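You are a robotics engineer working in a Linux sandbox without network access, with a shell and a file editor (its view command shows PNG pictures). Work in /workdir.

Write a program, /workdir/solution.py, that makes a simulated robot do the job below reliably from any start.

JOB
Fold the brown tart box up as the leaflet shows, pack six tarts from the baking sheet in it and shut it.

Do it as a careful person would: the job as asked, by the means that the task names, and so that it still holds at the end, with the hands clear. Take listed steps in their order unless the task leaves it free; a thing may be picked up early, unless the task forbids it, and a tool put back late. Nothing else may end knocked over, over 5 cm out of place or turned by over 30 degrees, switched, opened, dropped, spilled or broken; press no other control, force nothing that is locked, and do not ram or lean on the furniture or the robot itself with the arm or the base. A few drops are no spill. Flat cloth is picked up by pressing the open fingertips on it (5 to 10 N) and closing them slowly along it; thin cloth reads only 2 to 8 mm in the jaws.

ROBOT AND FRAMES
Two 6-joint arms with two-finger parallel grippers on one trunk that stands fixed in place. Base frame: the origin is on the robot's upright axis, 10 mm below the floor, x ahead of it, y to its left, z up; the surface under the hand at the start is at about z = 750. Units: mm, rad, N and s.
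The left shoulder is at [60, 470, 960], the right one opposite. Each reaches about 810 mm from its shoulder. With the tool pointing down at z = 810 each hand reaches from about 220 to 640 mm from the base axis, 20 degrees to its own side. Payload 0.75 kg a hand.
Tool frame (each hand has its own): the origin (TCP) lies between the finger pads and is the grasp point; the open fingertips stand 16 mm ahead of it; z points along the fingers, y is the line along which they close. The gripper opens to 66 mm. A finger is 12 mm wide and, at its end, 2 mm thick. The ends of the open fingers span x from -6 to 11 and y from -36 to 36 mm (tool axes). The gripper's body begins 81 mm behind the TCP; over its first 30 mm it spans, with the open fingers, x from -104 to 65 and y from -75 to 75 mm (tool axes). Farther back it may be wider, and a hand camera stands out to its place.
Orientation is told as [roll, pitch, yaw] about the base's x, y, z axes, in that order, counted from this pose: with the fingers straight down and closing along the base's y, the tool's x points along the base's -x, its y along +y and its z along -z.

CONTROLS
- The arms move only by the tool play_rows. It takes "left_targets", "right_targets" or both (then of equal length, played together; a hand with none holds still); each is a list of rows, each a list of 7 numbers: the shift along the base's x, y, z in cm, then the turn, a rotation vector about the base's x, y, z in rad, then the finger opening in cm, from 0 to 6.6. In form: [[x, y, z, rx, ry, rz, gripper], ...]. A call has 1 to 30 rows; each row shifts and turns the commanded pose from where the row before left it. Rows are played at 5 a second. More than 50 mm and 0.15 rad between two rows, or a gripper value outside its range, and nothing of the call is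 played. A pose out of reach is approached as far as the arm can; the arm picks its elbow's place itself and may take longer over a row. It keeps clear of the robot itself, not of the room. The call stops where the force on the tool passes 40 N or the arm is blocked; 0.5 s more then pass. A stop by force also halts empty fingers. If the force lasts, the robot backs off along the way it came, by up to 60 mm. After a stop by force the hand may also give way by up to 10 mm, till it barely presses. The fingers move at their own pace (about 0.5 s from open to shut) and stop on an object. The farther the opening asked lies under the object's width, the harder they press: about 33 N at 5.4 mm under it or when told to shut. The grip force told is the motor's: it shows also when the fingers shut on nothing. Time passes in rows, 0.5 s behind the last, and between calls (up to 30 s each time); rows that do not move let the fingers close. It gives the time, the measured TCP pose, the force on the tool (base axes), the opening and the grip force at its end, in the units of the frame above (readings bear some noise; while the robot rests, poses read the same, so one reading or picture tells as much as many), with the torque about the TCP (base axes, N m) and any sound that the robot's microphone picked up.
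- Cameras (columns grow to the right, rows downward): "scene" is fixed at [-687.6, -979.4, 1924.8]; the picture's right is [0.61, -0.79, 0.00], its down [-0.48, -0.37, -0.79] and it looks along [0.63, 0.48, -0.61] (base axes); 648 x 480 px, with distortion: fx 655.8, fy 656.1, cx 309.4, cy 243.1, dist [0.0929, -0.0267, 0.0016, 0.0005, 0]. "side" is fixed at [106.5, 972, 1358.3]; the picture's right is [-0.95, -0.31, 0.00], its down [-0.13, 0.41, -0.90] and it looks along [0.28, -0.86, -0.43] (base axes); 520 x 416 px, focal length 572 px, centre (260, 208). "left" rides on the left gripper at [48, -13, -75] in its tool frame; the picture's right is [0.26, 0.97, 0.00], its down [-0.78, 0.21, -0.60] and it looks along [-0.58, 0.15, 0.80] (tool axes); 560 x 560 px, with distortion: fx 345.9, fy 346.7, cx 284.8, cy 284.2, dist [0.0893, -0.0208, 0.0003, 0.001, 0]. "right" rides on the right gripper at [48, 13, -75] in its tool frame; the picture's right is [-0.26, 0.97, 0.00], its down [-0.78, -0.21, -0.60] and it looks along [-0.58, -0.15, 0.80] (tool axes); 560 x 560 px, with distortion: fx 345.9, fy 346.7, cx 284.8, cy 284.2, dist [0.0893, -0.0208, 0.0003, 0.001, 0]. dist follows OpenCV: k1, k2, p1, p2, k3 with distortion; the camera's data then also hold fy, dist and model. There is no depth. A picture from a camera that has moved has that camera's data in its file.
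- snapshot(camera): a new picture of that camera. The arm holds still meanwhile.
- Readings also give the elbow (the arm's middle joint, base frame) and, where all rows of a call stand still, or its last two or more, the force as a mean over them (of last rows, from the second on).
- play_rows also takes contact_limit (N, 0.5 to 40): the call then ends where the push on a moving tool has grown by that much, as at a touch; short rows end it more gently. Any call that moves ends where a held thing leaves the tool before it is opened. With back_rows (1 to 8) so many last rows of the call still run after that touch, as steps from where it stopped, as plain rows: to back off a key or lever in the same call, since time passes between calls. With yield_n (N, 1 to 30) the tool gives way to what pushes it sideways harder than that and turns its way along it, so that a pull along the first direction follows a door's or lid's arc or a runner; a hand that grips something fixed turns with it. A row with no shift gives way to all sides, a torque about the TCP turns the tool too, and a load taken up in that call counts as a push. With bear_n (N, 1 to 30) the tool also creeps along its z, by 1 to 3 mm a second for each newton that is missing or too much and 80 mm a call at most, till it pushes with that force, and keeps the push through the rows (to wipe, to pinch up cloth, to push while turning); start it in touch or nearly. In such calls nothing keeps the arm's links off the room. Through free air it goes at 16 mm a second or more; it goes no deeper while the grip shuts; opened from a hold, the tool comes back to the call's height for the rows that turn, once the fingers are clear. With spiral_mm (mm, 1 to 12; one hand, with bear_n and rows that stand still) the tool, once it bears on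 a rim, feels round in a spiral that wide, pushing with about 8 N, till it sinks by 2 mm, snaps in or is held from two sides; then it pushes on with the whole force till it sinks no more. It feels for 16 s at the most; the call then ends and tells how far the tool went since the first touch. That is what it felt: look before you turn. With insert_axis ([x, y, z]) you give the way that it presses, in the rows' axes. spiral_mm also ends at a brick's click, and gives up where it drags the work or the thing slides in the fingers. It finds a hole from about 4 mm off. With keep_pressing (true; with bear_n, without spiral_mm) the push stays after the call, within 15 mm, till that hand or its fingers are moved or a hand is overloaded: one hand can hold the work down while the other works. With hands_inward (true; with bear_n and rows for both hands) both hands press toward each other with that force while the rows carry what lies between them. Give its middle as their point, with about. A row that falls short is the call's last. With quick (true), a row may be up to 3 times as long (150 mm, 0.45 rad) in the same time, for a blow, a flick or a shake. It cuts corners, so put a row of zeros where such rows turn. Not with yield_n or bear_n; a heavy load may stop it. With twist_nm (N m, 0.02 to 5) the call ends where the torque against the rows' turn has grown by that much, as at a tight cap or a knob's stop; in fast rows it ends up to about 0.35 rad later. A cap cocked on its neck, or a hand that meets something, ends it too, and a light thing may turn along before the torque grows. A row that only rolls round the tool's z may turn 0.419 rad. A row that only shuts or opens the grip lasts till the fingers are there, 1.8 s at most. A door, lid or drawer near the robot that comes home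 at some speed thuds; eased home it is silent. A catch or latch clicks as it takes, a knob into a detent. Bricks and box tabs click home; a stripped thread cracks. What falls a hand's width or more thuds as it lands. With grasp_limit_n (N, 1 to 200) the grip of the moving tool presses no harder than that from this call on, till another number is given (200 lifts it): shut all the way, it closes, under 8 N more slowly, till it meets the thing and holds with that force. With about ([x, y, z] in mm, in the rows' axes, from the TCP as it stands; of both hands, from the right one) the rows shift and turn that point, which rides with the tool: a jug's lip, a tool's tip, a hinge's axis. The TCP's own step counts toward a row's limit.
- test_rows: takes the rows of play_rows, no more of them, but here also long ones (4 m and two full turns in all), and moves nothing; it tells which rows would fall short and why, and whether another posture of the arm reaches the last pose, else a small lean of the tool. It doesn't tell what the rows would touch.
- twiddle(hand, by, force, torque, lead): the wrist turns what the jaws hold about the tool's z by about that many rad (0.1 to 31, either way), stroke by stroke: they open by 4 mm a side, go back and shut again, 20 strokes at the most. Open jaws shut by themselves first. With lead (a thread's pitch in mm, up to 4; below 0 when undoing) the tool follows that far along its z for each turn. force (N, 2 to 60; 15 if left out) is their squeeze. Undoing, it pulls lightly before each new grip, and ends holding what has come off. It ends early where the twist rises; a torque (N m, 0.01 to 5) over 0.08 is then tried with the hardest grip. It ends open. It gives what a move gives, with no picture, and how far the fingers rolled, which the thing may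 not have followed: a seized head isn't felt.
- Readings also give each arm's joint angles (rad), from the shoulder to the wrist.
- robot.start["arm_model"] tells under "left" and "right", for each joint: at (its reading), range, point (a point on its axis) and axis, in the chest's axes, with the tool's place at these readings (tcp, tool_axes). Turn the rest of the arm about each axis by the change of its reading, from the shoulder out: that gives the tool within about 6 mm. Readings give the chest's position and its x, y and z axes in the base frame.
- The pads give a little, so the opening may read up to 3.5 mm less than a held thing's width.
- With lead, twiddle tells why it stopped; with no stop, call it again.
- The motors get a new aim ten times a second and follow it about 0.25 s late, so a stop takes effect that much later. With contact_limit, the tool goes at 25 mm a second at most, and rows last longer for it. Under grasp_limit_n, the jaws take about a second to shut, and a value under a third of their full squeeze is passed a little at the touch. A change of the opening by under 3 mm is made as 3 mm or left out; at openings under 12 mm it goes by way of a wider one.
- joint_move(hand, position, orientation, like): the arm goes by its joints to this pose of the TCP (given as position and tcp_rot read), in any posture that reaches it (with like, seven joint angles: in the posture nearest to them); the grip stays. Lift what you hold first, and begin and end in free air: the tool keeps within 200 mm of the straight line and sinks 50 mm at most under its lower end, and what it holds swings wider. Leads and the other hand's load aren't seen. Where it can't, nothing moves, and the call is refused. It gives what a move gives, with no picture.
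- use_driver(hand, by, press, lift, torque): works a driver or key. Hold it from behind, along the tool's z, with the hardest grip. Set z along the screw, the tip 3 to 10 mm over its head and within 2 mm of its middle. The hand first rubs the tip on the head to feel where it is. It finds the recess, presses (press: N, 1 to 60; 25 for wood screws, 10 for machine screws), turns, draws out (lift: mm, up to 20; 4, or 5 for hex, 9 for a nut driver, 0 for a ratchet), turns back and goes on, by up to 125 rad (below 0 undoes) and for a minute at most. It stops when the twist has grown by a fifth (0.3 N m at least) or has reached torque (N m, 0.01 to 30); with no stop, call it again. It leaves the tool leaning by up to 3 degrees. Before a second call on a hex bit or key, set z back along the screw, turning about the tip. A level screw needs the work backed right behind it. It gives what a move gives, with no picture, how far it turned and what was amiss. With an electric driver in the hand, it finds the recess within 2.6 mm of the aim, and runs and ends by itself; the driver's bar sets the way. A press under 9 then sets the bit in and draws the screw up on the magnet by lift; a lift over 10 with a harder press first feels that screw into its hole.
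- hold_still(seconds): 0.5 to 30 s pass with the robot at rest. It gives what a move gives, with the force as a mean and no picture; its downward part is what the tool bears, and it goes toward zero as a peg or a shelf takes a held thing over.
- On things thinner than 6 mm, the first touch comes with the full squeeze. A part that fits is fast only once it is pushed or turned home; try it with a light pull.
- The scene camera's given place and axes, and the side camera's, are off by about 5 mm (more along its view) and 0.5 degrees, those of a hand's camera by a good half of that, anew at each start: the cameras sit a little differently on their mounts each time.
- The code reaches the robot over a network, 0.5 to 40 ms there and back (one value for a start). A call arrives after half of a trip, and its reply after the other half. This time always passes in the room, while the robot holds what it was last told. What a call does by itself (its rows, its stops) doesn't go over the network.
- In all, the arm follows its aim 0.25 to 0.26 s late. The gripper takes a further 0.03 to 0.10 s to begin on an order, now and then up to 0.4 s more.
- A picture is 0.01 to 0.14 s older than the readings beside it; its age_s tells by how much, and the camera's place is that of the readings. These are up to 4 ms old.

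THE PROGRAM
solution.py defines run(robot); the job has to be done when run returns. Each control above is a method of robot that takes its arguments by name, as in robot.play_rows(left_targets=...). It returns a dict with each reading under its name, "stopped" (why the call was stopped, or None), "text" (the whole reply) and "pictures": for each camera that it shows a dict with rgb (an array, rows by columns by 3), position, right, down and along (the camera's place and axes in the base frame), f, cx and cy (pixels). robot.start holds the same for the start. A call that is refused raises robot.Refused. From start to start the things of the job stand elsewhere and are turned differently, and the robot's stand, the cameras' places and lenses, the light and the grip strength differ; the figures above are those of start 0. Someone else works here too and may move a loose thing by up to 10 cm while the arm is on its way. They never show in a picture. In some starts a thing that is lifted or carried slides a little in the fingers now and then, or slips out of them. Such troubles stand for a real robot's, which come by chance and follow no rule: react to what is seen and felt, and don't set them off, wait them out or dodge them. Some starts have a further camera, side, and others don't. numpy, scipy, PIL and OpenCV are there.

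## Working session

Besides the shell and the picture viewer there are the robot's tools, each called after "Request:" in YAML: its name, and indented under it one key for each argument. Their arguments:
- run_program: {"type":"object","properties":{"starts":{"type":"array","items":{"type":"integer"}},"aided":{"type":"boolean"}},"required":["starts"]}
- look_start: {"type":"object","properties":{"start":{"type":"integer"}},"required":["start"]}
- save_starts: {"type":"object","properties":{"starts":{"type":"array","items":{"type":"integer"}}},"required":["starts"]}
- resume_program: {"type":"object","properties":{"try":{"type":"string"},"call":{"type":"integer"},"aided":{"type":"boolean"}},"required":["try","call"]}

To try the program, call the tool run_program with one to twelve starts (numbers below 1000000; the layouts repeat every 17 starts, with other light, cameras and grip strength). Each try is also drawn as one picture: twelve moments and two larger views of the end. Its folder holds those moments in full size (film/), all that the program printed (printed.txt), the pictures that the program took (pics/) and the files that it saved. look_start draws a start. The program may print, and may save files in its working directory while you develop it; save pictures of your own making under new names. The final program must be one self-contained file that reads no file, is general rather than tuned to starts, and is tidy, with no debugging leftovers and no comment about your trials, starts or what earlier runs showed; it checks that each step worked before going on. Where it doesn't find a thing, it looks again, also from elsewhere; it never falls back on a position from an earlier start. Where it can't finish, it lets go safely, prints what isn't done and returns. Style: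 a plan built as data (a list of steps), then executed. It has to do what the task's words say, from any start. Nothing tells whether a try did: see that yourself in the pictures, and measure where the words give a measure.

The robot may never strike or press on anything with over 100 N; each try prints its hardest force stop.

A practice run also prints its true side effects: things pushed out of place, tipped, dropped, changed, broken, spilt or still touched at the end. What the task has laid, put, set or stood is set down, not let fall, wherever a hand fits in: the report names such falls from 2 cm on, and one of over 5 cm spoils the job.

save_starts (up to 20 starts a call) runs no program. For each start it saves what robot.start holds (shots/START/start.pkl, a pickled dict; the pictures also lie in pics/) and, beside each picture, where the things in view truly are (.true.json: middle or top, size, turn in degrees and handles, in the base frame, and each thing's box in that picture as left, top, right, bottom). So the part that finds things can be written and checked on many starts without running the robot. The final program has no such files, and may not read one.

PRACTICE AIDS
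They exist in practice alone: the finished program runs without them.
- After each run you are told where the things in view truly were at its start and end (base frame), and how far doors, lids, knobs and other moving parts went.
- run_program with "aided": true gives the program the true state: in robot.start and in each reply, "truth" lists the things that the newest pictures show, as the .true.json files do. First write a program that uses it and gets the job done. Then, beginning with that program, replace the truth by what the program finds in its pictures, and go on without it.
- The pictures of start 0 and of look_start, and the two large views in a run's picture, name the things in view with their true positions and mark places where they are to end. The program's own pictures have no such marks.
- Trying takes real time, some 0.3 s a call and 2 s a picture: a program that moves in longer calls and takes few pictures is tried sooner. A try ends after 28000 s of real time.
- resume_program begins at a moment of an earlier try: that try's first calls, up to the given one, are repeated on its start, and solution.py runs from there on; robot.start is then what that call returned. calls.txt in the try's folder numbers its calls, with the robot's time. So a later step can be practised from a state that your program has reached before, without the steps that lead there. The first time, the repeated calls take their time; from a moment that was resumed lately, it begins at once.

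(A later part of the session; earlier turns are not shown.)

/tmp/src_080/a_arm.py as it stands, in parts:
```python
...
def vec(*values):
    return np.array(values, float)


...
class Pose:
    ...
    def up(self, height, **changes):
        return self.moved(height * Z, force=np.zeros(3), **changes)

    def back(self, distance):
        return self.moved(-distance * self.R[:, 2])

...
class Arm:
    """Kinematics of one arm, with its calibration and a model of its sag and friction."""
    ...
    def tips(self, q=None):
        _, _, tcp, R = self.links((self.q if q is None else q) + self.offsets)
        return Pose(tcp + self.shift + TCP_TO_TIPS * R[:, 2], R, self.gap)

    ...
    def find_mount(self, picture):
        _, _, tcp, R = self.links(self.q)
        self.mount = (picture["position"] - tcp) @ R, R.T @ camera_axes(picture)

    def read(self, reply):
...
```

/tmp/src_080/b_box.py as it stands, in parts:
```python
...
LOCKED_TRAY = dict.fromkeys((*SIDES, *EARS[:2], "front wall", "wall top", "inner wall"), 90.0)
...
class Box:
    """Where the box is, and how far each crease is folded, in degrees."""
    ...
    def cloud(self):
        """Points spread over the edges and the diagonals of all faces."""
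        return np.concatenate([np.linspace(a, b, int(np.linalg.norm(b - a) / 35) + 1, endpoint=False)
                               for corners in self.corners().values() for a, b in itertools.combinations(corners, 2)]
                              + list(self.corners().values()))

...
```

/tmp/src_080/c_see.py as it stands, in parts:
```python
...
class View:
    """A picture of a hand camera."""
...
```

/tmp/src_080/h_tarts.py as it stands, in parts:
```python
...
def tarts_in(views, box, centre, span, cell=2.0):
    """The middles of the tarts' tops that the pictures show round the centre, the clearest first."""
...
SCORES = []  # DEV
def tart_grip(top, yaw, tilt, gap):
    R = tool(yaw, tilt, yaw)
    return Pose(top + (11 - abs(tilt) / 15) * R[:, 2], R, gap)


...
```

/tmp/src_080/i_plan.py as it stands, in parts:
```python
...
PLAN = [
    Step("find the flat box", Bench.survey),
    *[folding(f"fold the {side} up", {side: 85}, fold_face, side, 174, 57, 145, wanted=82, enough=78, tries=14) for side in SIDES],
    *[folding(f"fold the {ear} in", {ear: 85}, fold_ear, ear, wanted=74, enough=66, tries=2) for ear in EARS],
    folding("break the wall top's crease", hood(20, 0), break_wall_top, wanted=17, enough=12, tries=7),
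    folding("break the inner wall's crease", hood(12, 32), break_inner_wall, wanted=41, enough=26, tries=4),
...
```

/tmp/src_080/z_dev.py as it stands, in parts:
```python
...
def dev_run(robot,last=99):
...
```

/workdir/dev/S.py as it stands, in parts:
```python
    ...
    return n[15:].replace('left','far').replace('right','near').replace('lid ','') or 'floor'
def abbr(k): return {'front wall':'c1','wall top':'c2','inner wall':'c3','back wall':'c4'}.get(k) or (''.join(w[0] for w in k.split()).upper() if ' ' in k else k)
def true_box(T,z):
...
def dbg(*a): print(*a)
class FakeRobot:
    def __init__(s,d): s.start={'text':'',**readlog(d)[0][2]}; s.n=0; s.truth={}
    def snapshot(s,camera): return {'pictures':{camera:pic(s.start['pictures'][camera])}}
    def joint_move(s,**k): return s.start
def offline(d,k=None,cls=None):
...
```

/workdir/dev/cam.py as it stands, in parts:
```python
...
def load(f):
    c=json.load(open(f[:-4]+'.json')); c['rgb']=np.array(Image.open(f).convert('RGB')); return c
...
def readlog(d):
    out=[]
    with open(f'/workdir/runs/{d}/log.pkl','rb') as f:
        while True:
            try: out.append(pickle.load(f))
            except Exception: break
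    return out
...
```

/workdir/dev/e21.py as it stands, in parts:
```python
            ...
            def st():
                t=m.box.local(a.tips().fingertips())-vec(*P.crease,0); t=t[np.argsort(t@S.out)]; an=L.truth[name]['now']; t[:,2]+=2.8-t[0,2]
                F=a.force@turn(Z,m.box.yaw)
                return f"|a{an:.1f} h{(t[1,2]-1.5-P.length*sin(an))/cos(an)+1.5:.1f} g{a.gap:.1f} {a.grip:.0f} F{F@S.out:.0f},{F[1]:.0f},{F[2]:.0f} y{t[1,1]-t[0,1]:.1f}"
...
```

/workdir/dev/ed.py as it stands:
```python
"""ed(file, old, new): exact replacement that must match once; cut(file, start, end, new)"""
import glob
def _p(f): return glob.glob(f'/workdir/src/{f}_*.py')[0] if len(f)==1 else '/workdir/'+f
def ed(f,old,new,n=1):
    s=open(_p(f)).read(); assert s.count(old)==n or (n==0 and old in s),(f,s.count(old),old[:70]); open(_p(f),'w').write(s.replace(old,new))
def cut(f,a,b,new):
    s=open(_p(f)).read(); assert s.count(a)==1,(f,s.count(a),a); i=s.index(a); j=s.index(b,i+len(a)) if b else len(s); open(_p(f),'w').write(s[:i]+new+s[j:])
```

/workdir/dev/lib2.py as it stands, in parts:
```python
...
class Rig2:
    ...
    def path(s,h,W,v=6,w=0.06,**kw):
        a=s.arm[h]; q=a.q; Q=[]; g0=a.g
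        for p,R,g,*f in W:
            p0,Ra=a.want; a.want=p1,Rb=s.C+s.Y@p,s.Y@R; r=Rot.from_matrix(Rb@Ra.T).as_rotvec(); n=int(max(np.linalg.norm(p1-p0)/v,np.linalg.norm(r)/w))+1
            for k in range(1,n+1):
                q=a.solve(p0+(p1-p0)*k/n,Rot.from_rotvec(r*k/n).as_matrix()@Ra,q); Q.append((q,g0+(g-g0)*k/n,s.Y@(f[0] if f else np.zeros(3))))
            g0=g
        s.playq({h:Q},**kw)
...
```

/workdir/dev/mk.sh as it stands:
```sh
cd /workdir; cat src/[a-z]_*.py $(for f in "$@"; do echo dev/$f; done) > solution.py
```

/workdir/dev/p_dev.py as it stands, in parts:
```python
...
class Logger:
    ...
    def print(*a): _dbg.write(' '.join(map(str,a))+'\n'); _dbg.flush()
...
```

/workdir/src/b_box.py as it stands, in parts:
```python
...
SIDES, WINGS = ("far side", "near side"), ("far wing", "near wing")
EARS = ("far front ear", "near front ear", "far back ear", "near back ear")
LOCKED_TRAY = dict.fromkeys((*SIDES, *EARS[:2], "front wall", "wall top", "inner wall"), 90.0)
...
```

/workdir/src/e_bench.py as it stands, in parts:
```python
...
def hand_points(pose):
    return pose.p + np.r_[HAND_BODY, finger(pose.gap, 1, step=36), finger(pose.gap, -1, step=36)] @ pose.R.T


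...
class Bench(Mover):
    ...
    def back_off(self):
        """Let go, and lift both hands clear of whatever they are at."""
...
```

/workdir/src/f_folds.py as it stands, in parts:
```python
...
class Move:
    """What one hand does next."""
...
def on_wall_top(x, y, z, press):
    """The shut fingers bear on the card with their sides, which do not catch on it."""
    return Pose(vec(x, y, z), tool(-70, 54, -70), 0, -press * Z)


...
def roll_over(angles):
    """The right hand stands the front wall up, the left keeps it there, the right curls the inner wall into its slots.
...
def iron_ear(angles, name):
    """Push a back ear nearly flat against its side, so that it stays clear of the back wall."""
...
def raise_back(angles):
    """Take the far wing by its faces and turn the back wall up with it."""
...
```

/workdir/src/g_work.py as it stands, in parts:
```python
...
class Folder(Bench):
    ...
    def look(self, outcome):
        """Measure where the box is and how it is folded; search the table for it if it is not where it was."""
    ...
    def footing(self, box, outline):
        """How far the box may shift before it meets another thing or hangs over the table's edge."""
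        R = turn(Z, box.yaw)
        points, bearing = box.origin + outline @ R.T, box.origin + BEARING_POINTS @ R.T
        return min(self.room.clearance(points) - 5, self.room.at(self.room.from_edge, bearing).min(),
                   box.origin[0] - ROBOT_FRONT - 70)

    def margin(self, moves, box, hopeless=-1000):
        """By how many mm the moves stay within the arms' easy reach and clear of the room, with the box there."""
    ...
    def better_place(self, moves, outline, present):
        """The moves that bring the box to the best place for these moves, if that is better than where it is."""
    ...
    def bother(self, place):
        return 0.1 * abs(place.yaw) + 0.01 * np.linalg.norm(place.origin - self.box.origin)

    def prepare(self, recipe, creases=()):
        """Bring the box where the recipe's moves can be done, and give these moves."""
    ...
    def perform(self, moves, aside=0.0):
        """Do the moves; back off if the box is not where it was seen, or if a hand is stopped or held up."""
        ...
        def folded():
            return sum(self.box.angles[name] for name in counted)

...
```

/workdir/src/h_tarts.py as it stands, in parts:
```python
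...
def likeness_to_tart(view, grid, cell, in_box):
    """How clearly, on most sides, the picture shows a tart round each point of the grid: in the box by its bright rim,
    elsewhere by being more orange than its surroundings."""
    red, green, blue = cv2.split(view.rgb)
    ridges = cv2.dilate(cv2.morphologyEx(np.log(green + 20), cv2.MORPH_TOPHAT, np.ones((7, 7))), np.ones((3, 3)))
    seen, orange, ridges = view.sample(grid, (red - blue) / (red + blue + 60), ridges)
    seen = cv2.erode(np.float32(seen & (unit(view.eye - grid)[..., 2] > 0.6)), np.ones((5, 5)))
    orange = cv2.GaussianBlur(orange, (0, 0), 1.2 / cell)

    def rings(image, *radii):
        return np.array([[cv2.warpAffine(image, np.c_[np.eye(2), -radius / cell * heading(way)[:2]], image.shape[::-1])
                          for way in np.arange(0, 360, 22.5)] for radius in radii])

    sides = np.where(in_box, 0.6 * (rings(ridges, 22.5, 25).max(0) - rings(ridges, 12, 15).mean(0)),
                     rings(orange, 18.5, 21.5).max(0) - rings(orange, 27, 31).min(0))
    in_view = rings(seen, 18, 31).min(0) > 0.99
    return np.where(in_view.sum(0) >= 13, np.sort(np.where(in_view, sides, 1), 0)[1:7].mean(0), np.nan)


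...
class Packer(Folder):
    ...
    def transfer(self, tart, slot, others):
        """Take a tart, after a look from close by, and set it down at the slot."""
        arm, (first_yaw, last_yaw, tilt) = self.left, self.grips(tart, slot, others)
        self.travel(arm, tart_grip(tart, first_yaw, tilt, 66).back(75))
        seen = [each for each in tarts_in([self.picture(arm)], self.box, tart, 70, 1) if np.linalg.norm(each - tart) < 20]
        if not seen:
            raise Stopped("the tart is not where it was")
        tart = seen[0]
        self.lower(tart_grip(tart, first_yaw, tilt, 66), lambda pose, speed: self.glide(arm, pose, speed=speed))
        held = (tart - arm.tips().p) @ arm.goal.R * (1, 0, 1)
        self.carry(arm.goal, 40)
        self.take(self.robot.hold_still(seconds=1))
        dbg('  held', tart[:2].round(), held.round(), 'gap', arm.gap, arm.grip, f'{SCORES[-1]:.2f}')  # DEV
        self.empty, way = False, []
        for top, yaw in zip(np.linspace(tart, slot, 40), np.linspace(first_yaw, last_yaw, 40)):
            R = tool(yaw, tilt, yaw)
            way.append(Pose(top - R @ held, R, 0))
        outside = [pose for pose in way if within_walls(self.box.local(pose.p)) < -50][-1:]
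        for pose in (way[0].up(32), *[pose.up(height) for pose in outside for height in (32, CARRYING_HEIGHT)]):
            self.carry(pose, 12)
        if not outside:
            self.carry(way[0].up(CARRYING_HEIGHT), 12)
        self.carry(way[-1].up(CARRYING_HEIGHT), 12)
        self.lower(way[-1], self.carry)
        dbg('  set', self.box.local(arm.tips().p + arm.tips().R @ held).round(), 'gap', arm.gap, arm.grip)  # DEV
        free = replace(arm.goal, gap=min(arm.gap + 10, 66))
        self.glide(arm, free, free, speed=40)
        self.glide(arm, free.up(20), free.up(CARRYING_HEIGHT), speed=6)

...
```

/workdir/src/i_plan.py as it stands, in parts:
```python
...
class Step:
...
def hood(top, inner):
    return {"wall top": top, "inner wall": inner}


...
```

```bash
cd /workdir/dev && cat lp.py cam.py | head -50; grep -E 'grips|loose|tart:' ../runs/071_start33/dbg.txt | head -24 | tr '\n' '|'; grep -E 'grips|held|loose' ../runs/071_start27/dbg.txt | tr '\n' '|'
```

```text
"""montage of logged pictures: lp.py out cols size run:call ..."""
import sys; sys.path.insert(0,'/workdir/dev')
from cam import *
from functools import lru_cache
@lru_cache(3)
def log(r): return readlog(glob.glob(f'/workdir/runs/{r}*')[0].split('/')[-1])
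def get(a):
    r,i=a.split(':'); n,kw,o=log(r)[int(i)]; return pic(o['pictures'][kw['camera']])
def sheet(ims,cols,size,f,labels=()):
    ims=[cv2.resize(np.ascontiguousarray(i[...,::-1]),(size,size),interpolation=cv2.INTER_AREA) for i in ims]
    for i,l in zip(ims,labels): cv2.putText(i,str(l),(3,14),0,.5,(0,0,0),3); cv2.putText(i,str(l),(3,14),0,.5,(255,255,255),1)
    ims+=[ims[0]*0]*(-len(ims)%cols); cv2.imwrite(f,np.vstack([np.hstack(ims[i:i+cols]) for i in range(0,len(ims),cols)]))
if __name__=='__main__': sheet([get(a)['rgb'] for a in sys.argv[4:]],int(sys.argv[2]),int(sys.argv[3]),sys.argv[1],sys.argv[4:])
import numpy as np, cv2, json, pickle, glob
from PIL import Image
def load(f):
    c=json.load(open(f[:-4]+'.json')); c['rgb']=np.array(Image.open(f).convert('RGB')); return c
def proj(c,P):
    R=np.array([c['right'],c['down'],c['along']]); q=(np.asarray(P,float)-c['position'])@R.T
    z=np.maximum(q[...,2],1e-3); x=q[...,0]/z; y=q[...,1]/z
    k1,k2,p1,p2,k3=c.get('dist',[0]*5); r2=np.minimum(x*x+y*y,2.0); k=1+k1*r2+k2*r2**2+k3*r2**3
    return np.stack([c['f']*(x*k+2*p1*x*y+p2*(r2+2*x*x))+c['cx'],c.get('fy',c['f'])*(y*k+p1*(r2+2*y*y)+2*p2*x*y)+c['cy']],-1)
def truth(s):
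    th={}
    for f in glob.glob(f'/workdir/shots/{s}/pics/*.true.json'):
        for t in json.load(open(f))['things']: th[(t['name'],tuple(t.get('centre',t.get('top'))))]=t
    return list(th.values())
def readlog(d):
    out=[]
    with open(f'/workdir/runs/{d}/log.pkl','rb') as f:
        while True:
            try: out.append(pickle.load(f))
            except Exception: break
    return out
def pic(p):
    return {**p,'rgb':cv2.imdecode(p['rgb'],1)}
  loose 6 27 26 24 23 23 9|  grips [473. 146.] 1 [-60, -50, 36]|  !! tart: Stopped('the tart is not where it was')|  loose 6 27 26 24 23 23 11|  grips [507.  79.] 1 [-60, -50, 36]|  !! tart: Stopped('the tart is not where it was')|  loose 6 28 27 23 23 23 23|  grips [544. 181.] 1 [-60, -50, 36]|  !! tart: Stopped('the tart is not where it was')|  loose 6 27 26 23 23 23 13|  grips [576. 113.] 1 [-60, -50, 36]|  !! tart: Stopped('the tart is not where it was')|  loose 6 28 27 24 23 23 12|  grips [404. 113.] 1 [-70, -50, 36]|  !! tart: Stopped('the tart is not where it was')|  loose 6 27 27 24 23 23 13|  grips [429.  46.] 1 [-70, -50, 36]|  !! tart: Stopped('the tart is not where it was')|  loose 6 27 27 24 23 23 13|  loose 6 27 26 24 23 21 21|  loose 6 27 26 24 23 22 21|  grips [437.  42.] 1 [-30, -50, 36]|  !! tart: Stopped('the tart is not where it was')|  loose 6 28 27 24 23 23 8|#195 TEXT stopped in row 1 (right hand): the held thing left the tool; the commanded pose is now the measured one|#339 TEXT stopped in row 2 (right hand): the held thing left the tool; the commanded pose is now the measured one|#341 TEXT stopped in row 1 (right hand): the held thing left the tool; the commanded pose is now the measured one|#793 TEXT stopped in row 1 (right hand): the held thing left the tool; the commanded pose is now the measured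 one|#795 TEXT stopped in row 1 (right hand): the held thing left the tool; the commanded pose is now the measured one|  loose 5 33 28 28 25 25|  grips [328. 303.] 3 [-70, -50, 21]|  held [327. 305.] [ -4.   0. -10.] gap 43.7 3.0 0.35|  loose 4 28 28 25 24|  grips [398. 254.] 3 [-50, -130, 9]|  held [398. 254.] [ -2.   0. -10.] gap 44.2 4.6 0.40|  loose 3 28 25 24|  grips [375. 371.] 3 [-50, -40, 18]|  held [375. 373.] [ -3.   0. -11.] gap 45.6 2.6 0.33|  loose 2 25 25|  grips [282. 236.] 3 [-50, -50, 6]|  held [280. 234.] [ -1.  -0. -10.] gap 46.6 1.7 0.43|  loose 1 25|  grips [445. 322.] 3 [-50, -50, -6]|  held [446. 323.] [  0.   0. -11.] gap 44.4 3.9 0.43|  loose 0|  loose 1 27|  grips [350. 185.] 2 [-50, 40, 0]|  held [351. 185.] [ -0.   0. -11.] gap 45.6 6.2 0.44|
```

```bash
cd /workdir/dev && python3 - <<'EOF'
from ed import *
ed('h','[..., 2] > 0.6))','[..., 2] > 0.5))')
ed('h','tart_grip(tart, first_yaw, tilt, 66).back(75))','tart_grip(tart, first_yaw, tilt, 66).back(75 - tilt / 3).up(0.7 * tilt))')
EOF
cat > /tmp/t.py <<'EOF'
import sys; sys.path.insert(0,'/workdir/dev')
from S import *
d='071_start33'
S_=pickle.load(open(f'/workdir/runs/{d}/state22.pkl','rb'))
L=readlog(d); st=L[0][2]; a=Arm('left'); a.read(st); a.find_mount(st['pictures']['left']); a.errors[:]=S_['arms']['left'][0]
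box=Box(vec(341,-92,S_['box'][0][2]),1,S_['box'][2])
for i,(n,kw,o) in enumerate(L):
    if n!='snapshot': a.read(o)
    elif 1180<i<1330 and kw['camera']=='left':
        t=a.tips()
        if t.p[2]<box.origin[2]+110:
            v=View(pic(o['pictures']['left']),a); c=t.p+66*t.R[:,2]
            f=tarts_in([v],box,c,70,1); T=np.array([x['centre'] for x in o['truth'] if x['name']=='tart'])
            print(i,c[:2].round(),[( (x-T[np.linalg.norm(T-x,axis=1).argmin()])[:2].round(1).tolist(),round(float(s),2)) for x,s in zip(f,SCORES) if np.linalg.norm((x-c)[:2])<25])
EOF
python3 /tmp/t.py
```

```text
1189 [473. 148.] [([-6.2, 4.2], 0.21)]
1207 [506.  80.] [([-6.3, 3.9], 0.27)]
1225 [544. 181.] [([-6.4, 3.7], 0.19)]
1243 [576. 117.] [([-6.0, 3.5], 0.26)]
1261 [402. 115.] [([-4.7, 5.4], 0.21)]
1279 [428.  47.] [([-4.9, 5.5], 0.22)]
1315 [434.  42.] [([-8.2, 1.8], 0.27)]
```

```bash
cd /workdir/dev && cat > r7.py <<'EOF'

_s=PLAN[14]
def _test(m,*d):
    mv=m.prepare(roll_over,{'front wall':0,**hood(0,0)})
    k=[i for i,x in enumerate(mv) if x.glance]
    if k:
        hold=on_wall_top(-71,52,55,0)
        m.perform(mv[:k[0]]+[Move('left',[hold.up(25)],5),Move('left',[hold.up(25).back(30)],5)]); m.back_off(); m.look({'front wall':48})
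    _s.action(m,*d)
PLAN[14]=Step(_s.name,_test,_s.details)
WORKER=Packer
def run(robot): dev_run(robot)
EOF
cat > /tmp/t.py <<'EOF'
import sys; sys.path.insert(0,'/workdir/dev')
from S import *
for s in (25,19,23,22):
    m=offline(f'071_start{s}',14); print(s,m.box.origin[:2],m.box.yaw)
    for name,rec,an in (('roll',roll_over,{}),('redo',roll_over,LOCKED_TRAY),('iron',lambda a:iron_ear(a,'far back ear'),LOCKED_TRAY),('back',raise_back,LOCKED_TRAY)):
        m.box=m.box.folded(an); t=time.time()
        mv=rec(m.box.angles); out=Box(np.zeros(3),0,m.box.angles).cloud(); p=min(m.margin(mv,m.box),m.footing(m.box,out))
        print(name,len(mv),round(p),end=' ')
        if p<8:
            pl,way=m.better_place(mv,out,p-m.bother(m.box)); m.box=replace(pl,angles=m.box.angles)
        else: print()
# hand-hand distances
for name,mv in (('roll',roll_over({**m.box.angles,'front wall':45,'wall top':12,'inner wall':80})),('iron',iron_ear(m.box.angles,'near back ear')),('back',raise_back(m.box.angles))):
    last={}; worst=(999,0)
    for i,x in enumerate(mv):
        for p in x.poses:
            last[x.hand]=p
            if len(last)==2: worst=min(worst,(cdist(hand_points(last['left']),hand_points(last['right'])).min().round(),i))
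    print(name,worst)
EOF
python3 /tmp/t.py; sh mk.sh r7.py
```

```text
Traceback (most recent call last):
  File "/tmp/t.py", line 4, in <module>
    m=offline(f'071_start{s}',14); print(s,m.box.origin[:2],m.box.yaw)
  File "/workdir/dev/S.py", line 48, in offline
    m=(cls or Packer)(FakeRobot(d))
  File "/workdir/src/e_bench.py", line 34, in __init__
    self.anchor(arm)
    ~~~~~~~~~~~^^^^^
  File "/workdir/src/a_arm.py", line 265, in anchor
    with contextlib.suppress(self.robot.Refused):
                             ^^^^^^^^^^^^^^^^^^
AttributeError: 'FakeRobot' object has no attribute 'Refused'
```

```bash
cd /workdir/dev && sed -i 's/^class FakeRobot:/class FakeRobot:\n    Refused=KeyError/' S.py && python3 /tmp/t.py
```

```text
25 [ 441.79 -325.16] 11.68125623318973
roll 35 -1000   place -1001 -> 23 [ 440. -240.] -10 True
redo 19 25 
iron 6 22 
back 10 22 
19 [ 358.32 -289.07] -0.779801833258541
roll 35 -1000   place -1000 -> 23 [ 340. -282.] -20 True
redo 19 25 
iron 6 21 
back 10 21 
23 [ 369.5  -238.33] 0.6782928209161847
roll 38 -1000   place -1000 -> 23 [ 348. -282.] -16 True
redo 19 25 
iron 6 25 
back 10 25 
22 [ 498.16 -296.59] 8.556772467440604
roll 36 -1000   place -1001 -> 23 [ 440. -240.] -10 True
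redo 19 25 
iron 6 25 
back 10 25 
roll (np.float64(22.0), 9)
iron (np.float64(101.0), 3)
back (np.float64(96.0), 5)
```

```bash
cd /workdir; cat runs/071_start29/printed.txt | tail -8; cat runs/071_start29/dbg.txt | tail -3; ls -d runs/*start29
```

```text
  File "solution.py", line 1826, in f
    o=getattr(s._r,name)(**kw); s._put(name,kw,o); return o
           ~~~~~~~~~~~~^^
Refused: it found no way there; nothing moved
runs/071_start29
runs/072_start29
```

Request:
run_program:
  starts: [19,21,22,23,24,25,29,31,32,33,37,43]
  aided: true

```text
start 19: the program ran to its end; ended at 1657 s after 1158 calls; force stops 1, the hardest at 49 N; side effects: none; picture: runs/081_start19/film.png
truly, at the start (base frame, mm): brown tart box middle [328.0, -305.0, 740.0], turned 156.0 degrees; tart middle [569.0, 31.0, 754.0], turned -89.0 degrees; brown tart box inside top [328.0, -306.0, 741.0], turned 156.0 degrees; tart middle [503.0, -11.0, 754.0], turned -52.0 degrees; tart middle [421.0, 117.0, 754.0], turned 160.0 degrees; tart middle [528.0, 95.0, 754.0], turned -163.0 degrees; tart middle [462.0, 53.0, 754.0], turned -126.0 degrees; tart middle [487.0, 159.0, 754.0], turned 123.0 degrees; baking sheet middle [495.0, 74.0, 744.0], turned -147.0 degrees; brown tart box front wall middle [371.0, -206.0, 740.0], turned to -0.0 degrees (shut 90.0, open 0.0); brown tart box wall top middle [383.0, -180.0, 740.0], turned to -0.0 degrees (shut 90.0, open 0.0); brown tart box inner wall middle [394.0, -154.0, 740.0], turned to -0.0 degrees (shut 90.0, open 0.0); brown tart box right front ear middle [250.0, -153.0, 740.0], turned to -0.0 degrees (shut 90.0, open 0.0); brown tart box right side middle [207.0, -252.0, 740.0], turned to 0.0 degrees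 (shut 90.0, open 0.0); brown tart box left front ear middle [492.0, -259.0, 740.0], turned to -0.0 degrees (shut 90.0, open 0.0); brown tart box left side middle [449.0, -357.0, 740.0], turned to 0.0 degrees (shut 90.0, open 0.0)
truly, at the end (base frame, mm): brown tart box middle [369.0, -325.0, 740.0], turned -174.0 degrees; tart middle [569.0, 31.0, 754.0], turned -89.0 degrees; brown tart box inside top [369.0, -327.0, 741.0], turned -174.0 degrees; tart middle [503.0, -11.0, 754.0], turned -52.0 degrees; tart middle [421.0, 117.0, 754.0], turned 160.0 degrees; tart middle [528.0, 95.0, 754.0], turned -163.0 degrees; tart middle [462.0, 53.0, 754.0], turned -126.0 degrees; tart middle [487.0, 159.0, 754.0], turned 123.0 degrees; brown tart box right back ear middle [296.0, -415.0, 768.0], turned to 82.4 degrees (shut 90.0, open 0.0); brown tart box left back ear middle [458.0, -399.0, 769.0], turned to 81.2 degrees (shut 90.0, open 0.0); brown tart box right side middle [260.0, -336.0, 765.0], turned to 83.7 degrees (shut 90.0, open 0.0); brown tart box back wall middle [380.0, -432.0, 740.0], turned to 0.0 degrees (shut 90.0, open 0.0); brown tart box left side middle [478.0, -314.0, 765.0], turned to 82.7 degrees (shut 90.0, open 0.0); brown tart box right front ear middle [281.0, -253.0, 768.0], turned to 85.2 degrees (shut 90.0, open 0.0); brown tart box left front ear middle [441.0, -233.0, 769.0], turned to 77.2 degrees (shut 90.0, open 0.0); brown tart box front wall middle [358.0, -218.0, 740.0], turned to -0.0 degrees (shut 90.0, open 0.0)
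truly, parts that move: brown tart box front wall turns from 90 (shut) to 0 (open) degrees: -0 at the start, -0.1 to 0.3 on the way, -0 at the end; brown tart box wall top turns from 90 (shut) to 0 (open) degrees: -0 at the start, -0 to 12 on the way, 0.7 at the end; brown tart box inner wall turns from 90 (shut) to 0 (open) degrees: -0 at the start, -0.5 to 12.6 on the way, 0.1 at the end; brown tart box right front ear turns from 90 (shut) to 0 (open) degrees: -0 at the start, -18.5 to 150 on the way, 85.2 at the end; brown tart box right side turns from 90 (shut) to 0 (open) degrees: 0 at the start, 0 to 143 on the way, 83.7 at the end; brown tart box left front ear turns from 90 (shut) to 0 (open) degrees: -0 at the start, -16.5 to 134.6 on the way, 77.2 at the end; brown tart box left side turns from 90 (shut) to 0 (open) degrees: 0 at the start, 0 to 142.2 on the way, 82.7 at the end; brown tart box back wall turns from 90 (shut) to 0 (open) degrees: -0 at the start, -0.2 to 0.4 on the way, 0 at the end

start 21: the program ran to its end; ended at 3029 s after 1848 calls; force stops 0; side effects: none; picture: runs/081_start21/film.png
truly, at the start (base frame, mm): brown tart box middle [330.0, -244.0, 735.0], turned 155.0 degrees; tart middle [431.0, 163.0, 749.0], turned 138.0 degrees; brown tart box inside top [330.0, -245.0, 737.0], turned 155.0 degrees; tart middle [353.0, 201.0, 749.0], turned 175.0 degrees; tart middle [398.0, 93.0, 749.0], turned -148.0 degrees; tart middle [319.0, 131.0, 749.0], turned -111.0 degrees; tart middle [465.0, 233.0, 749.0], turned 64.0 degrees; tart middle [386.0, 271.0, 749.0], turned 101.0 degrees; brown tart box inner wall middle [399.0, -94.0, 735.0], turned to -0.0 degrees (shut 90.0, open 0.0); brown tart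 box wall top middle [387.0, -120.0, 735.0], turned to -0.0 degrees (shut 90.0, open 0.0); brown tart box front wall middle [375.0, -146.0, 735.0], turned to -0.0 degrees (shut 90.0, open 0.0); brown tart box left front ear middle [495.0, -201.0, 735.0], turned to -0.0 degrees (shut 90.0, open 0.0); brown tart box right front ear middle [255.0, -91.0, 735.0], turned to -0.0 degrees (shut 90.0, open 0.0); brown tart box left side middle [451.0, -299.0, 735.0], turned to 0.0 degrees (shut 90.0, open 0.0); baking sheet middle [392.0, 182.0, 739.0], turned 154.0 degrees; brown tart box right side middle [210.0, -189.0, 735.0], turned to 0.0 degrees (shut 90.0, open 0.0)
truly, at the end (base frame, mm): brown tart box middle [331.0, -45.0, 735.0], turned 171.0 degrees; tart middle [386.0, -93.0, 748.0], turned -130.0 degrees; brown tart box inside top [330.0, -46.0, 737.0], turned 171.0 degrees; tart middle [265.0, -71.0, 748.0], turned 12.0 degrees; tart middle [326.0, -78.0, 748.0], turned 176.0 degrees; tart middle [392.0, -26.0, 748.0], turned 128.0 degrees; tart middle [279.0, -10.0, 748.0], turned 55.0 degrees; tart middle [334.0, -19.0, 748.0], turned -148.0 degrees; tart box leaflet middle [624.0, -282.0, 866.0], turned -92.0 degrees; brown tart box left back ear middle [396.0, -134.0, 761.0], turned to 89.5 degrees (shut 90.0, open 0.0); brown tart box back wall middle [318.0, -126.0, 761.0], turned to 87.7 degrees (shut 90.0, open 0.0); brown tart box left lid wing middle [430.0, -65.0, 763.0], turned to 90.5 degrees (shut 90.0, open 0.0); brown tart box left side middle [436.0, -61.0, 761.0], turned to 89.7 degrees (shut 90.0, open 0.0); baking sheet middle [392.0, 182.0, 739.0], turned 154.0 degrees; brown tart box lid middle [329.0, -52.0, 783.0], turned to 94.8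 degrees (shut 90.0, open 0.0); brown tart box right back ear middle [242.0, -110.0, 761.0], turned to 89.5 degrees (shut 90.0, open 0.0)
truly, parts that move: brown tart box inner wall turns from 90 (shut) to 0 (open) degrees: -0 at the start, -0 to 150.5 on the way, 99.5 at the end; brown tart box wall top turns from 90 (shut) to 0 (open) degrees: -0 at the start, -2.6 to 80.4 on the way, 79.6 at the end; brown tart box front wall turns from 90 (shut) to 0 (open) degrees: -0 at the start, -0.8 to 90.6 on the way, 89.5 at the end; brown tart box left front ear turns from 90 (shut) to 0 (open) degrees: -0 at the start, -15 to 135.7 on the way, 89.6 at the end; brown tart box right front ear turns from 90 (shut) to 0 (open) degrees: -0 at the start, -68.1 to 144.6 on the way, 89.6 at the end; brown tart box left side turns from 90 (shut) to 0 (open) degrees: 0 at the start, 0 to 141.8 on the way, 89.7 at the end; brown tart box right side turns from 90 (shut) to 0 (open) degrees: 0 at the start, 0 to 157.7 on the way, 90.3 at the end; brown tart box right back ear turns from 90 (shut) to 0 (open) degrees: 0 at the start, -68 to 166.3 on the way, 89.5 at the end

start 22: the program ran to its end; ended at 3434 s after 1976 calls; force stops 0; side effects: none; picture: runs/081_start22/film.png
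truly, at the start (base frame, mm): brown tart box middle [398.0, -130.0, 742.0], turned -178.0 degrees; tart middle [464.0, 312.0, 754.0], turned 78.0 degrees; brown tart box inside top [398.0, -132.0, 743.0], turned -178.0 degrees; tart middle [568.0, 271.0, 754.0], turned 41.0 degrees; tart middle [594.0, 202.0, 754.0], turned -33.0 degrees; tart middle [543.0, 341.0, 754.0], turned 115.0 degrees; tart middle [515.0, 173.0, 754.0], turned -70.0 degrees; tart middle [489.0, 243.0, 754.0], turned 4.0 degrees; brown tart box front wall middle [395.0, -23.0, 742.0], turned to -0.0 degrees (shut 90.0, open 0.0); brown tart box wall top middle [394.0, 6.0, 742.0], turned to -0.0 degrees (shut 90.0, open 0.0); brown tart box inner wall middle [393.0, 34.0, 742.0], turned to -0.0 degrees (shut 90.0, open 0.0); brown tart box right front ear middle [263.0, -27.0, 742.0], turned to -0.0 degrees (shut 90.0, open 0.0); brown tart box right side middle [266.0, -135.0, 742.0], turned to 0.0 degrees (shut 90.0, open 0.0); brown tart box left front ear middle [527.0, -19.0, 742.0], turned to -0.0 degrees (shut 90.0, open 0.0); brown tart box left side middle [530.0, -126.0, 742.0], turned to 0.0 degrees (shut 90.0, open 0.0); brown tart box back wall middle [401.0, -238.0, 742.0], turned to -0.0 degrees (shut 90.0, open 0.0)
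truly, at the end (base frame, mm): brown tart box middle [371.0, -34.0, 742.0], turned 179.0 degrees; tart middle [434.0, -75.0, 753.0], turned 4.0 degrees; brown tart box inside top [371.0, -36.0, 743.0], turned 179.0 degrees; tart middle [308.0, -73.0, 753.0], turned 36.0 degrees; tart middle [377.0, -72.0, 753.0], turned 89.0 degrees; tart middle [433.0, -11.0, 753.0], turned 41.0 degrees; tart middle [314.0, -6.0, 753.0], turned 57.0 degrees; tart middle [374.0, -7.0, 753.0], turned -60.0 degrees; brown tart box left back ear middle [448.0, -113.0, 767.0], turned to 89.8 degrees (shut 90.0, open 0.0); brown tart box back wall middle [370.0, -117.0, 767.0], turned to 87.7 degrees (shut 90.0, open 0.0); tart box leaflet middle [782.0, -207.0, 873.0], turned -96.0 degrees; brown tart box left lid wing middle [473.0, -40.0, 769.0], turned to 90.2 degrees (shut 90.0, open 0.0); brown tart box left side middle [477.0, -35.0, 767.0], turned to 89.7 degrees (shut 90.0, open 0.0); brown tart box lid middle [371.0, -41.0, 789.0], turned to 94.8 degrees (shut 90.0, open 0.0); brown tart box right back ear middle [293.0, -112.0, 767.0], turned to 89.5 degrees (shut 90.0, open 0.0); baking sheet middle [529.0, 257.0, 745.0], turned 20.0 degrees
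truly, parts that move: brown tart box front wall turns from 90 (shut) to 0 (open) degrees: -0 at the start, -0.1 to 90.7 on the way, 89.6 at the end; brown tart box wall top turns from 90 (shut) to 0 (open) degrees: -0 at the start, -0.3 to 79.7 on the way, 79.1 at the end; brown tart box inner wall turns from 90 (shut) to 0 (open) degrees: -0 at the start, -0 to 149.5 on the way, 100 at the end; brown tart box right front ear turns from 90 (shut) to 0 (open) degrees: -0 at the start, -23.5 to 150.4 on the way, 89.6 at the end; brown tart box right side turns from 90 (shut) to 0 (open) degrees: 0 at the start, 0 to 144.7 on the way, 91.2 at the end; brown tart box left front ear turns from 90 (shut) to 0 (open) degrees: -0 at the start, -30.9 to 130.2 on the way, 89.6 at the end; brown tart box left side turns from 90 (shut) to 0 (open) degrees: 0 at the start, 0 to 147.6 on the way, 89.7 at the end; brown tart box back wall turns from 90 (shut) to 0 (open) degrees: -0 at the start, -0.1 to 90.6 on the way, 87.7 at the end

start 23: the program ran to its end; ended at 2503 s after 1430 calls; force stops 2, the hardest at 40 N; side effects: none; picture: runs/081_start23/film.png
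truly, at the start (base frame, mm): brown tart box middle [261.0, -219.0, 747.0], turned -179.0 degrees; tart middle [373.0, 194.0, 760.0], turned -57.0 degrees; brown tart box inside top [261.0, -221.0, 749.0], turned -179.0 degrees; tart middle [422.0, 251.0, 760.0], turned 17.0 degrees; tart middle [391.0, 80.0, 760.0], turned -94.0 degrees; tart middle [488.0, 194.0, 760.0], turned 54.0 degrees; tart middle [324.0, 137.0, 760.0], turned -131.0 degrees; tart middle [440.0, 137.0, 760.0], turned -20.0 degrees; brown tart box left front ear middle [392.0, -110.0, 747.0], turned to -0.0 degrees (shut 90.0, open 0.0); brown tart box front wall middle [260.0, -112.0, 747.0], turned to -0.0 degrees (shut 90.0, open 0.0); brown tart box wall top middle [259.0, -83.0, 747.0], turned to -0.0 degrees (shut 90.0, open 0.0); brown tart box inner wall middle [259.0, -55.0, 747.0], turned to -0.0 degrees (shut 90.0, open 0.0); brown tart box left side middle [393.0, -217.0, 747.0], turned to 0.0 degrees (shut 90.0, open 0.0); baking sheet middle [406.0, 166.0, 751.0], turned -41.0 degrees; brown tart box left back ear middle [395.0, -324.0, 747.0], turned to 0.0 degrees (shut 90.0, open 0.0); brown tart box back wall middle [263.0, -327.0, 747.0], turned to -0.0 degrees (shut 90.0, open 0.0)
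truly, at the end (base frame, mm): brown tart box middle [344.0, -287.0, 747.0], turned 167.0 degrees; tart middle [373.0, 194.0, 760.0], turned -57.0 degrees; brown tart box inside top [343.0, -289.0, 749.0], turned 167.0 degrees; tart middle [422.0, 251.0, 760.0], turned 17.0 degrees; tart middle [391.0, 80.0, 760.0], turned -94.0 degrees; tart middle [488.0, 194.0, 760.0], turned 54.0 degrees; tart middle [324.0, 137.0, 760.0], turned -131.0 degrees; tart middle [440.0, 137.0, 760.0], turned -20.0 degrees; brown tart box inner wall middle [364.0, -202.0, 799.0], turned to 78.6 degrees (shut 90.0, open 0.0); brown tart box wall top middle [370.0, -178.0, 792.0], turned to 38.4 degrees (shut 90.0, open 0.0); brown tart box front wall middle [366.0, -193.0, 768.0], turned to 52.9 degrees (shut 90.0, open 0.0); brown tart box left front ear middle [439.0, -227.0, 775.0], turned to 85.0 degrees (shut 90.0, open 0.0); brown tart box right front ear middle [287.0, -192.0, 773.0], turned to 87.9 degrees (shut 90.0, open 0.0); brown tart box left side middle [449.0, -312.0, 773.0], turned to 86.8 degrees (shut 90.0, open 0.0); brown tart box right side middle [240.0, -263.0, 773.0], turned to 90.6 degrees (shut 90.0, open 0.0); brown tart box left back ear middle [402.0, -386.0, 774.0], turned to 81.8 degrees (shut 90.0, open 0.0)
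truly, parts that move: brown tart box left front ear turns from 90 (shut) to 0 (open) degrees: -0 at the start, -17 to 134.1 on the way, 85 at the end; brown tart box front wall turns from 90 (shut) to 0 (open) degrees: -0 at the start, -0.7 to 90.7 on the way, 52.9 at the end; brown tart box wall top turns from 90 (shut) to 0 (open) degrees: -0 at the start, -2.4 to 73.3 on the way, 38.4 at the end; brown tart box inner wall turns from 90 (shut) to 0 (open) degrees: -0 at the start, -0 to 150.2 on the way, 78.6 at the end; brown tart box left side turns from 90 (shut) to 0 (open) degrees: 0 at the start, 0 to 142.3 on the way, 86.8 at the end; brown tart box left back ear turns from 90 (shut) to 0 (open) degrees: 0 at the start, -17 to 145.4 on the way, 81.8 at the end; brown tart box back wall turns from 90 (shut) to 0 (open) degrees: -0 at the start, -1.3 to 0.8 on the way, -0 at the end; brown tart box lid turns from 90 (shut) to 0 (open) degrees: 0 at the start, -0.1 to 0.1 on the way, 0 at the end

start 24: the program ran to its end; ended at 2573 s after 1589 calls; force stops 0; side effects: none; picture: runs/081_start24/film.png
truly, at the start (base frame, mm): brown tart box middle [359.0, -227.0, 742.0], turned -173.0 degrees; tart middle [471.0, 154.0, 755.0], turned -17.0 degrees; brown tart box inside top [359.0, -229.0, 743.0], turned -173.0 degrees; tart middle [420.0, 87.0, 755.0], turned -91.0 degrees; tart middle [453.0, 274.0, 755.0], turned 20.0 degrees; tart middle [402.0, 207.0, 755.0], turned -54.0 degrees; tart middle [350.0, 140.0, 755.0], turned -128.0 degrees; tart middle [523.0, 220.0, 755.0], turned 57.0 degrees; brown tart box wall top middle [343.0, -92.0, 742.0], turned to -0.0 degrees (shut 90.0, open 0.0); brown tart box inner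 wall middle [340.0, -64.0, 742.0], turned to -0.0 degrees (shut 90.0, open 0.0); brown tart box front wall middle [347.0, -121.0, 742.0], turned to -0.0 degrees (shut 90.0, open 0.0); baking sheet middle [436.0, 180.0, 745.0], turned -38.0 degrees; brown tart box right front ear middle [216.0, -136.0, 742.0], turned to -0.0 degrees (shut 90.0, open 0.0); brown tart box left front ear middle [478.0, -105.0, 742.0], turned to -0.0 degrees (shut 90.0, open 0.0); brown tart box right side middle [228.0, -243.0, 742.0], turned to 0.0 degrees (shut 90.0, open 0.0); brown tart box left side middle [491.0, -212.0, 742.0], turned to 0.0 degrees (shut 90.0, open 0.0)
truly, at the end (base frame, mm): brown tart box middle [332.0, -286.0, 742.0], turned 160.0 degrees; tart middle [471.0, 154.0, 755.0], turned -17.0 degrees; brown tart box inside top [331.0, -288.0, 743.0], turned 160.0 degrees; tart middle [420.0, 87.0, 755.0], turned -91.0 degrees; tart middle [453.0, 274.0, 755.0], turned 20.0 degrees; tart middle [402.0, 207.0, 755.0], turned -54.0 degrees; tart middle [350.0, 140.0, 755.0], turned -128.0 degrees; tart middle [523.0, 220.0, 755.0], turned 57.0 degrees; brown tart box right front ear middle [285.0, -184.0, 768.0], turned to 86.2 degrees (shut 90.0, open 0.0); brown tart box wall top middle [369.0, -181.0, 786.0], turned to 39.5 degrees (shut 90.0, open 0.0); brown tart box inner wall middle [361.0, -204.0, 794.0], turned to 76.9 degrees (shut 90.0, open 0.0); brown tart box right side middle [231.0, -250.0, 767.0], turned to 88.3 degrees (shut 90.0, open 0.0); brown tart box front wall middle [364.0, -195.0, 762.0], turned to 53.3 degrees (shut 90.0, open 0.0); brown tart box left front ear middle [433.0, -237.0, 769.0], turned to 84.8 degrees (shut 90.0, open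 0.0); brown tart box right back ear middle [229.0, -337.0, 768.0], turned to 80.9 degrees (shut 90.0, open 0.0); baking sheet middle [436.0, 180.0, 745.0], turned -38.0 degrees
truly, parts that move: brown tart box wall top turns from 90 (shut) to 0 (open) degrees: -0 at the start, -1.8 to 76.4 on the way, 39.5 at the end; brown tart box inner wall turns from 90 (shut) to 0 (open) degrees: -0 at the start, -0.1 to 150.2 on the way, 76.9 at the end; brown tart box front wall turns from 90 (shut) to 0 (open) degrees: -0 at the start, -0.2 to 90.6 on the way, 53.3 at the end; brown tart box right front ear turns from 90 (shut) to 0 (open) degrees: -0 at the start, -43.4 to 146.8 on the way, 86.2 at the end; brown tart box left front ear turns from 90 (shut) to 0 (open) degrees: -0 at the start, -10.2 to 135.8 on the way, 84.8 at the end; brown tart box right side turns from 90 (shut) to 0 (open) degrees: 0 at the start, 0 to 150.5 on the way, 88.3 at the end; brown tart box left side turns from 90 (shut) to 0 (open) degrees: 0 at the start, 0 to 139.5 on the way, 86.5 at the end; brown tart box right back ear turns from 90 (shut) to 0 (open) degrees: 0 at the start, -43.4 to 145.2 on the way, 80.9 at the end

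start 25: the program ran to its end; ended at 3013 s after 1736 calls; force stops 0; side effects: none; picture: runs/081_start25/film.png
truly, at the start (base frame, mm): brown tart box middle [441.0, -288.0, 742.0], turned -169.0 degrees; tart middle [383.0, 31.0, 755.0], turned 153.0 degrees; brown tart box inside top [441.0, -290.0, 743.0], turned -169.0 degrees; tart middle [462.0, 38.0, 755.0], turned 79.0 degrees; tart middle [535.0, 128.0, 755.0], turned 42.0 degrees; tart middle [376.0, 115.0, 755.0], turned -170.0 degrees; tart middle [542.0, 45.0, 755.0], turned 5.0 degrees; tart middle [455.0, 122.0, 755.0], turned 116.0 degrees; brown tart box front wall middle [420.0, -183.0, 742.0], turned to -0.0 degrees (shut 90.0, open 0.0); brown tart box wall top middle [414.0, -155.0, 742.0], turned to -0.0 degrees (shut 90.0, open 0.0); brown tart box inner wall middle [409.0, -127.0, 742.0], turned to -0.0 degrees (shut 90.0, open 0.0); brown tart box right front ear middle [290.0, -208.0, 742.0], turned to -0.0 degrees (shut 90.0, open 0.0); brown tart box right side middle [311.0, -314.0, 742.0], turned to 0.0 degrees (shut 90.0, open 0.0); brown tart box left front ear middle [550.0, -157.0, 742.0], turned to -0.0 degrees (shut 90.0, open 0.0); baking sheet middle [459.0, 80.0, 746.0], turned 95.0 degrees; brown tart box left side middle [570.0, -263.0, 742.0], turned to 0.0 degrees (shut 90.0, open 0.0)
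truly, at the end (base frame, mm): brown tart box middle [353.0, -115.0, 742.0], turned 178.0 degrees; tart middle [413.0, -159.0, 754.0], turned 119.0 degrees; brown tart box inside top [353.0, -117.0, 743.0], turned 178.0 degrees; tart middle [291.0, -153.0, 754.0], turned 37.0 degrees; tart middle [354.0, -151.0, 754.0], turned 70.0 degrees; tart middle [411.0, -87.0, 754.0], turned -43.0 degrees; tart middle [292.0, -87.0, 754.0], turned -2.0 degrees; tart middle [354.0, -91.0, 754.0], turned -165.0 degrees; brown tart box left back ear middle [427.0, -197.0, 768.0], turned to 89.5 degrees (shut 90.0, open 0.0); tart box leaflet middle [758.0, -393.0, 873.0], turned -89.0 degrees; brown tart box back wall middle [349.0, -198.0, 768.0], turned to 87.6 degrees (shut 90.0, open 0.0); brown tart box left lid wing middle [454.0, -124.0, 771.0], turned to 90.6 degrees (shut 90.0, open 0.0); brown tart box left side middle [459.0, -120.0, 768.0], turned to 89.8 degrees (shut 90.0, open 0.0); brown tart box lid middle [352.0, -122.0, 791.0], turned to 93.8 degrees (shut 90.0, open 0.0); brown tart box right back ear middle [272.0, -190.0, 767.0], turned to 89.5 degrees (shut 90.0, open 0.0); brown tart box right lid wing middle [252.0, -115.0, 771.0], turned to 94.1 degrees (shut 90.0, open 0.0)
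truly, parts that move: brown tart box front wall turns from 90 (shut) to 0 (open) degrees: -0 at the start, -0.1 to 90.6 on the way, 89.5 at the end; brown tart box wall top turns from 90 (shut) to 0 (open) degrees: -0 at the start, -0.3 to 80.4 on the way, 80 at the end; brown tart box inner wall turns from 90 (shut) to 0 (open) degrees: -0 at the start, -0 to 149.8 on the way, 99.1 at the end; brown tart box right front ear turns from 90 (shut) to 0 (open) degrees: -0 at the start, -23 to 150.8 on the way, 89.6 at the end; brown tart box right side turns from 90 (shut) to 0 (open) degrees: 0 at the start, 0 to 144.6 on the way, 90.5 at the end; brown tart box left front ear turns from 90 (shut) to 0 (open) degrees: -0 at the start, -51.9 to 138.4 on the way, 89.6 at the end; brown tart box left side turns from 90 (shut) to 0 (open) degrees: 0 at the start, 0 to 152.8 on the way, 89.8 at the end; brown tart box back wall turns from 90 (shut) to 0 (open) degrees: -0 at the start, -0.4 to 90.6 on the way, 87.6 at the end

start 29: the program ran to its end; ended at 2358 s after 1341 calls; force stops 0; side effects: none; picture: runs/081_start29/film.png
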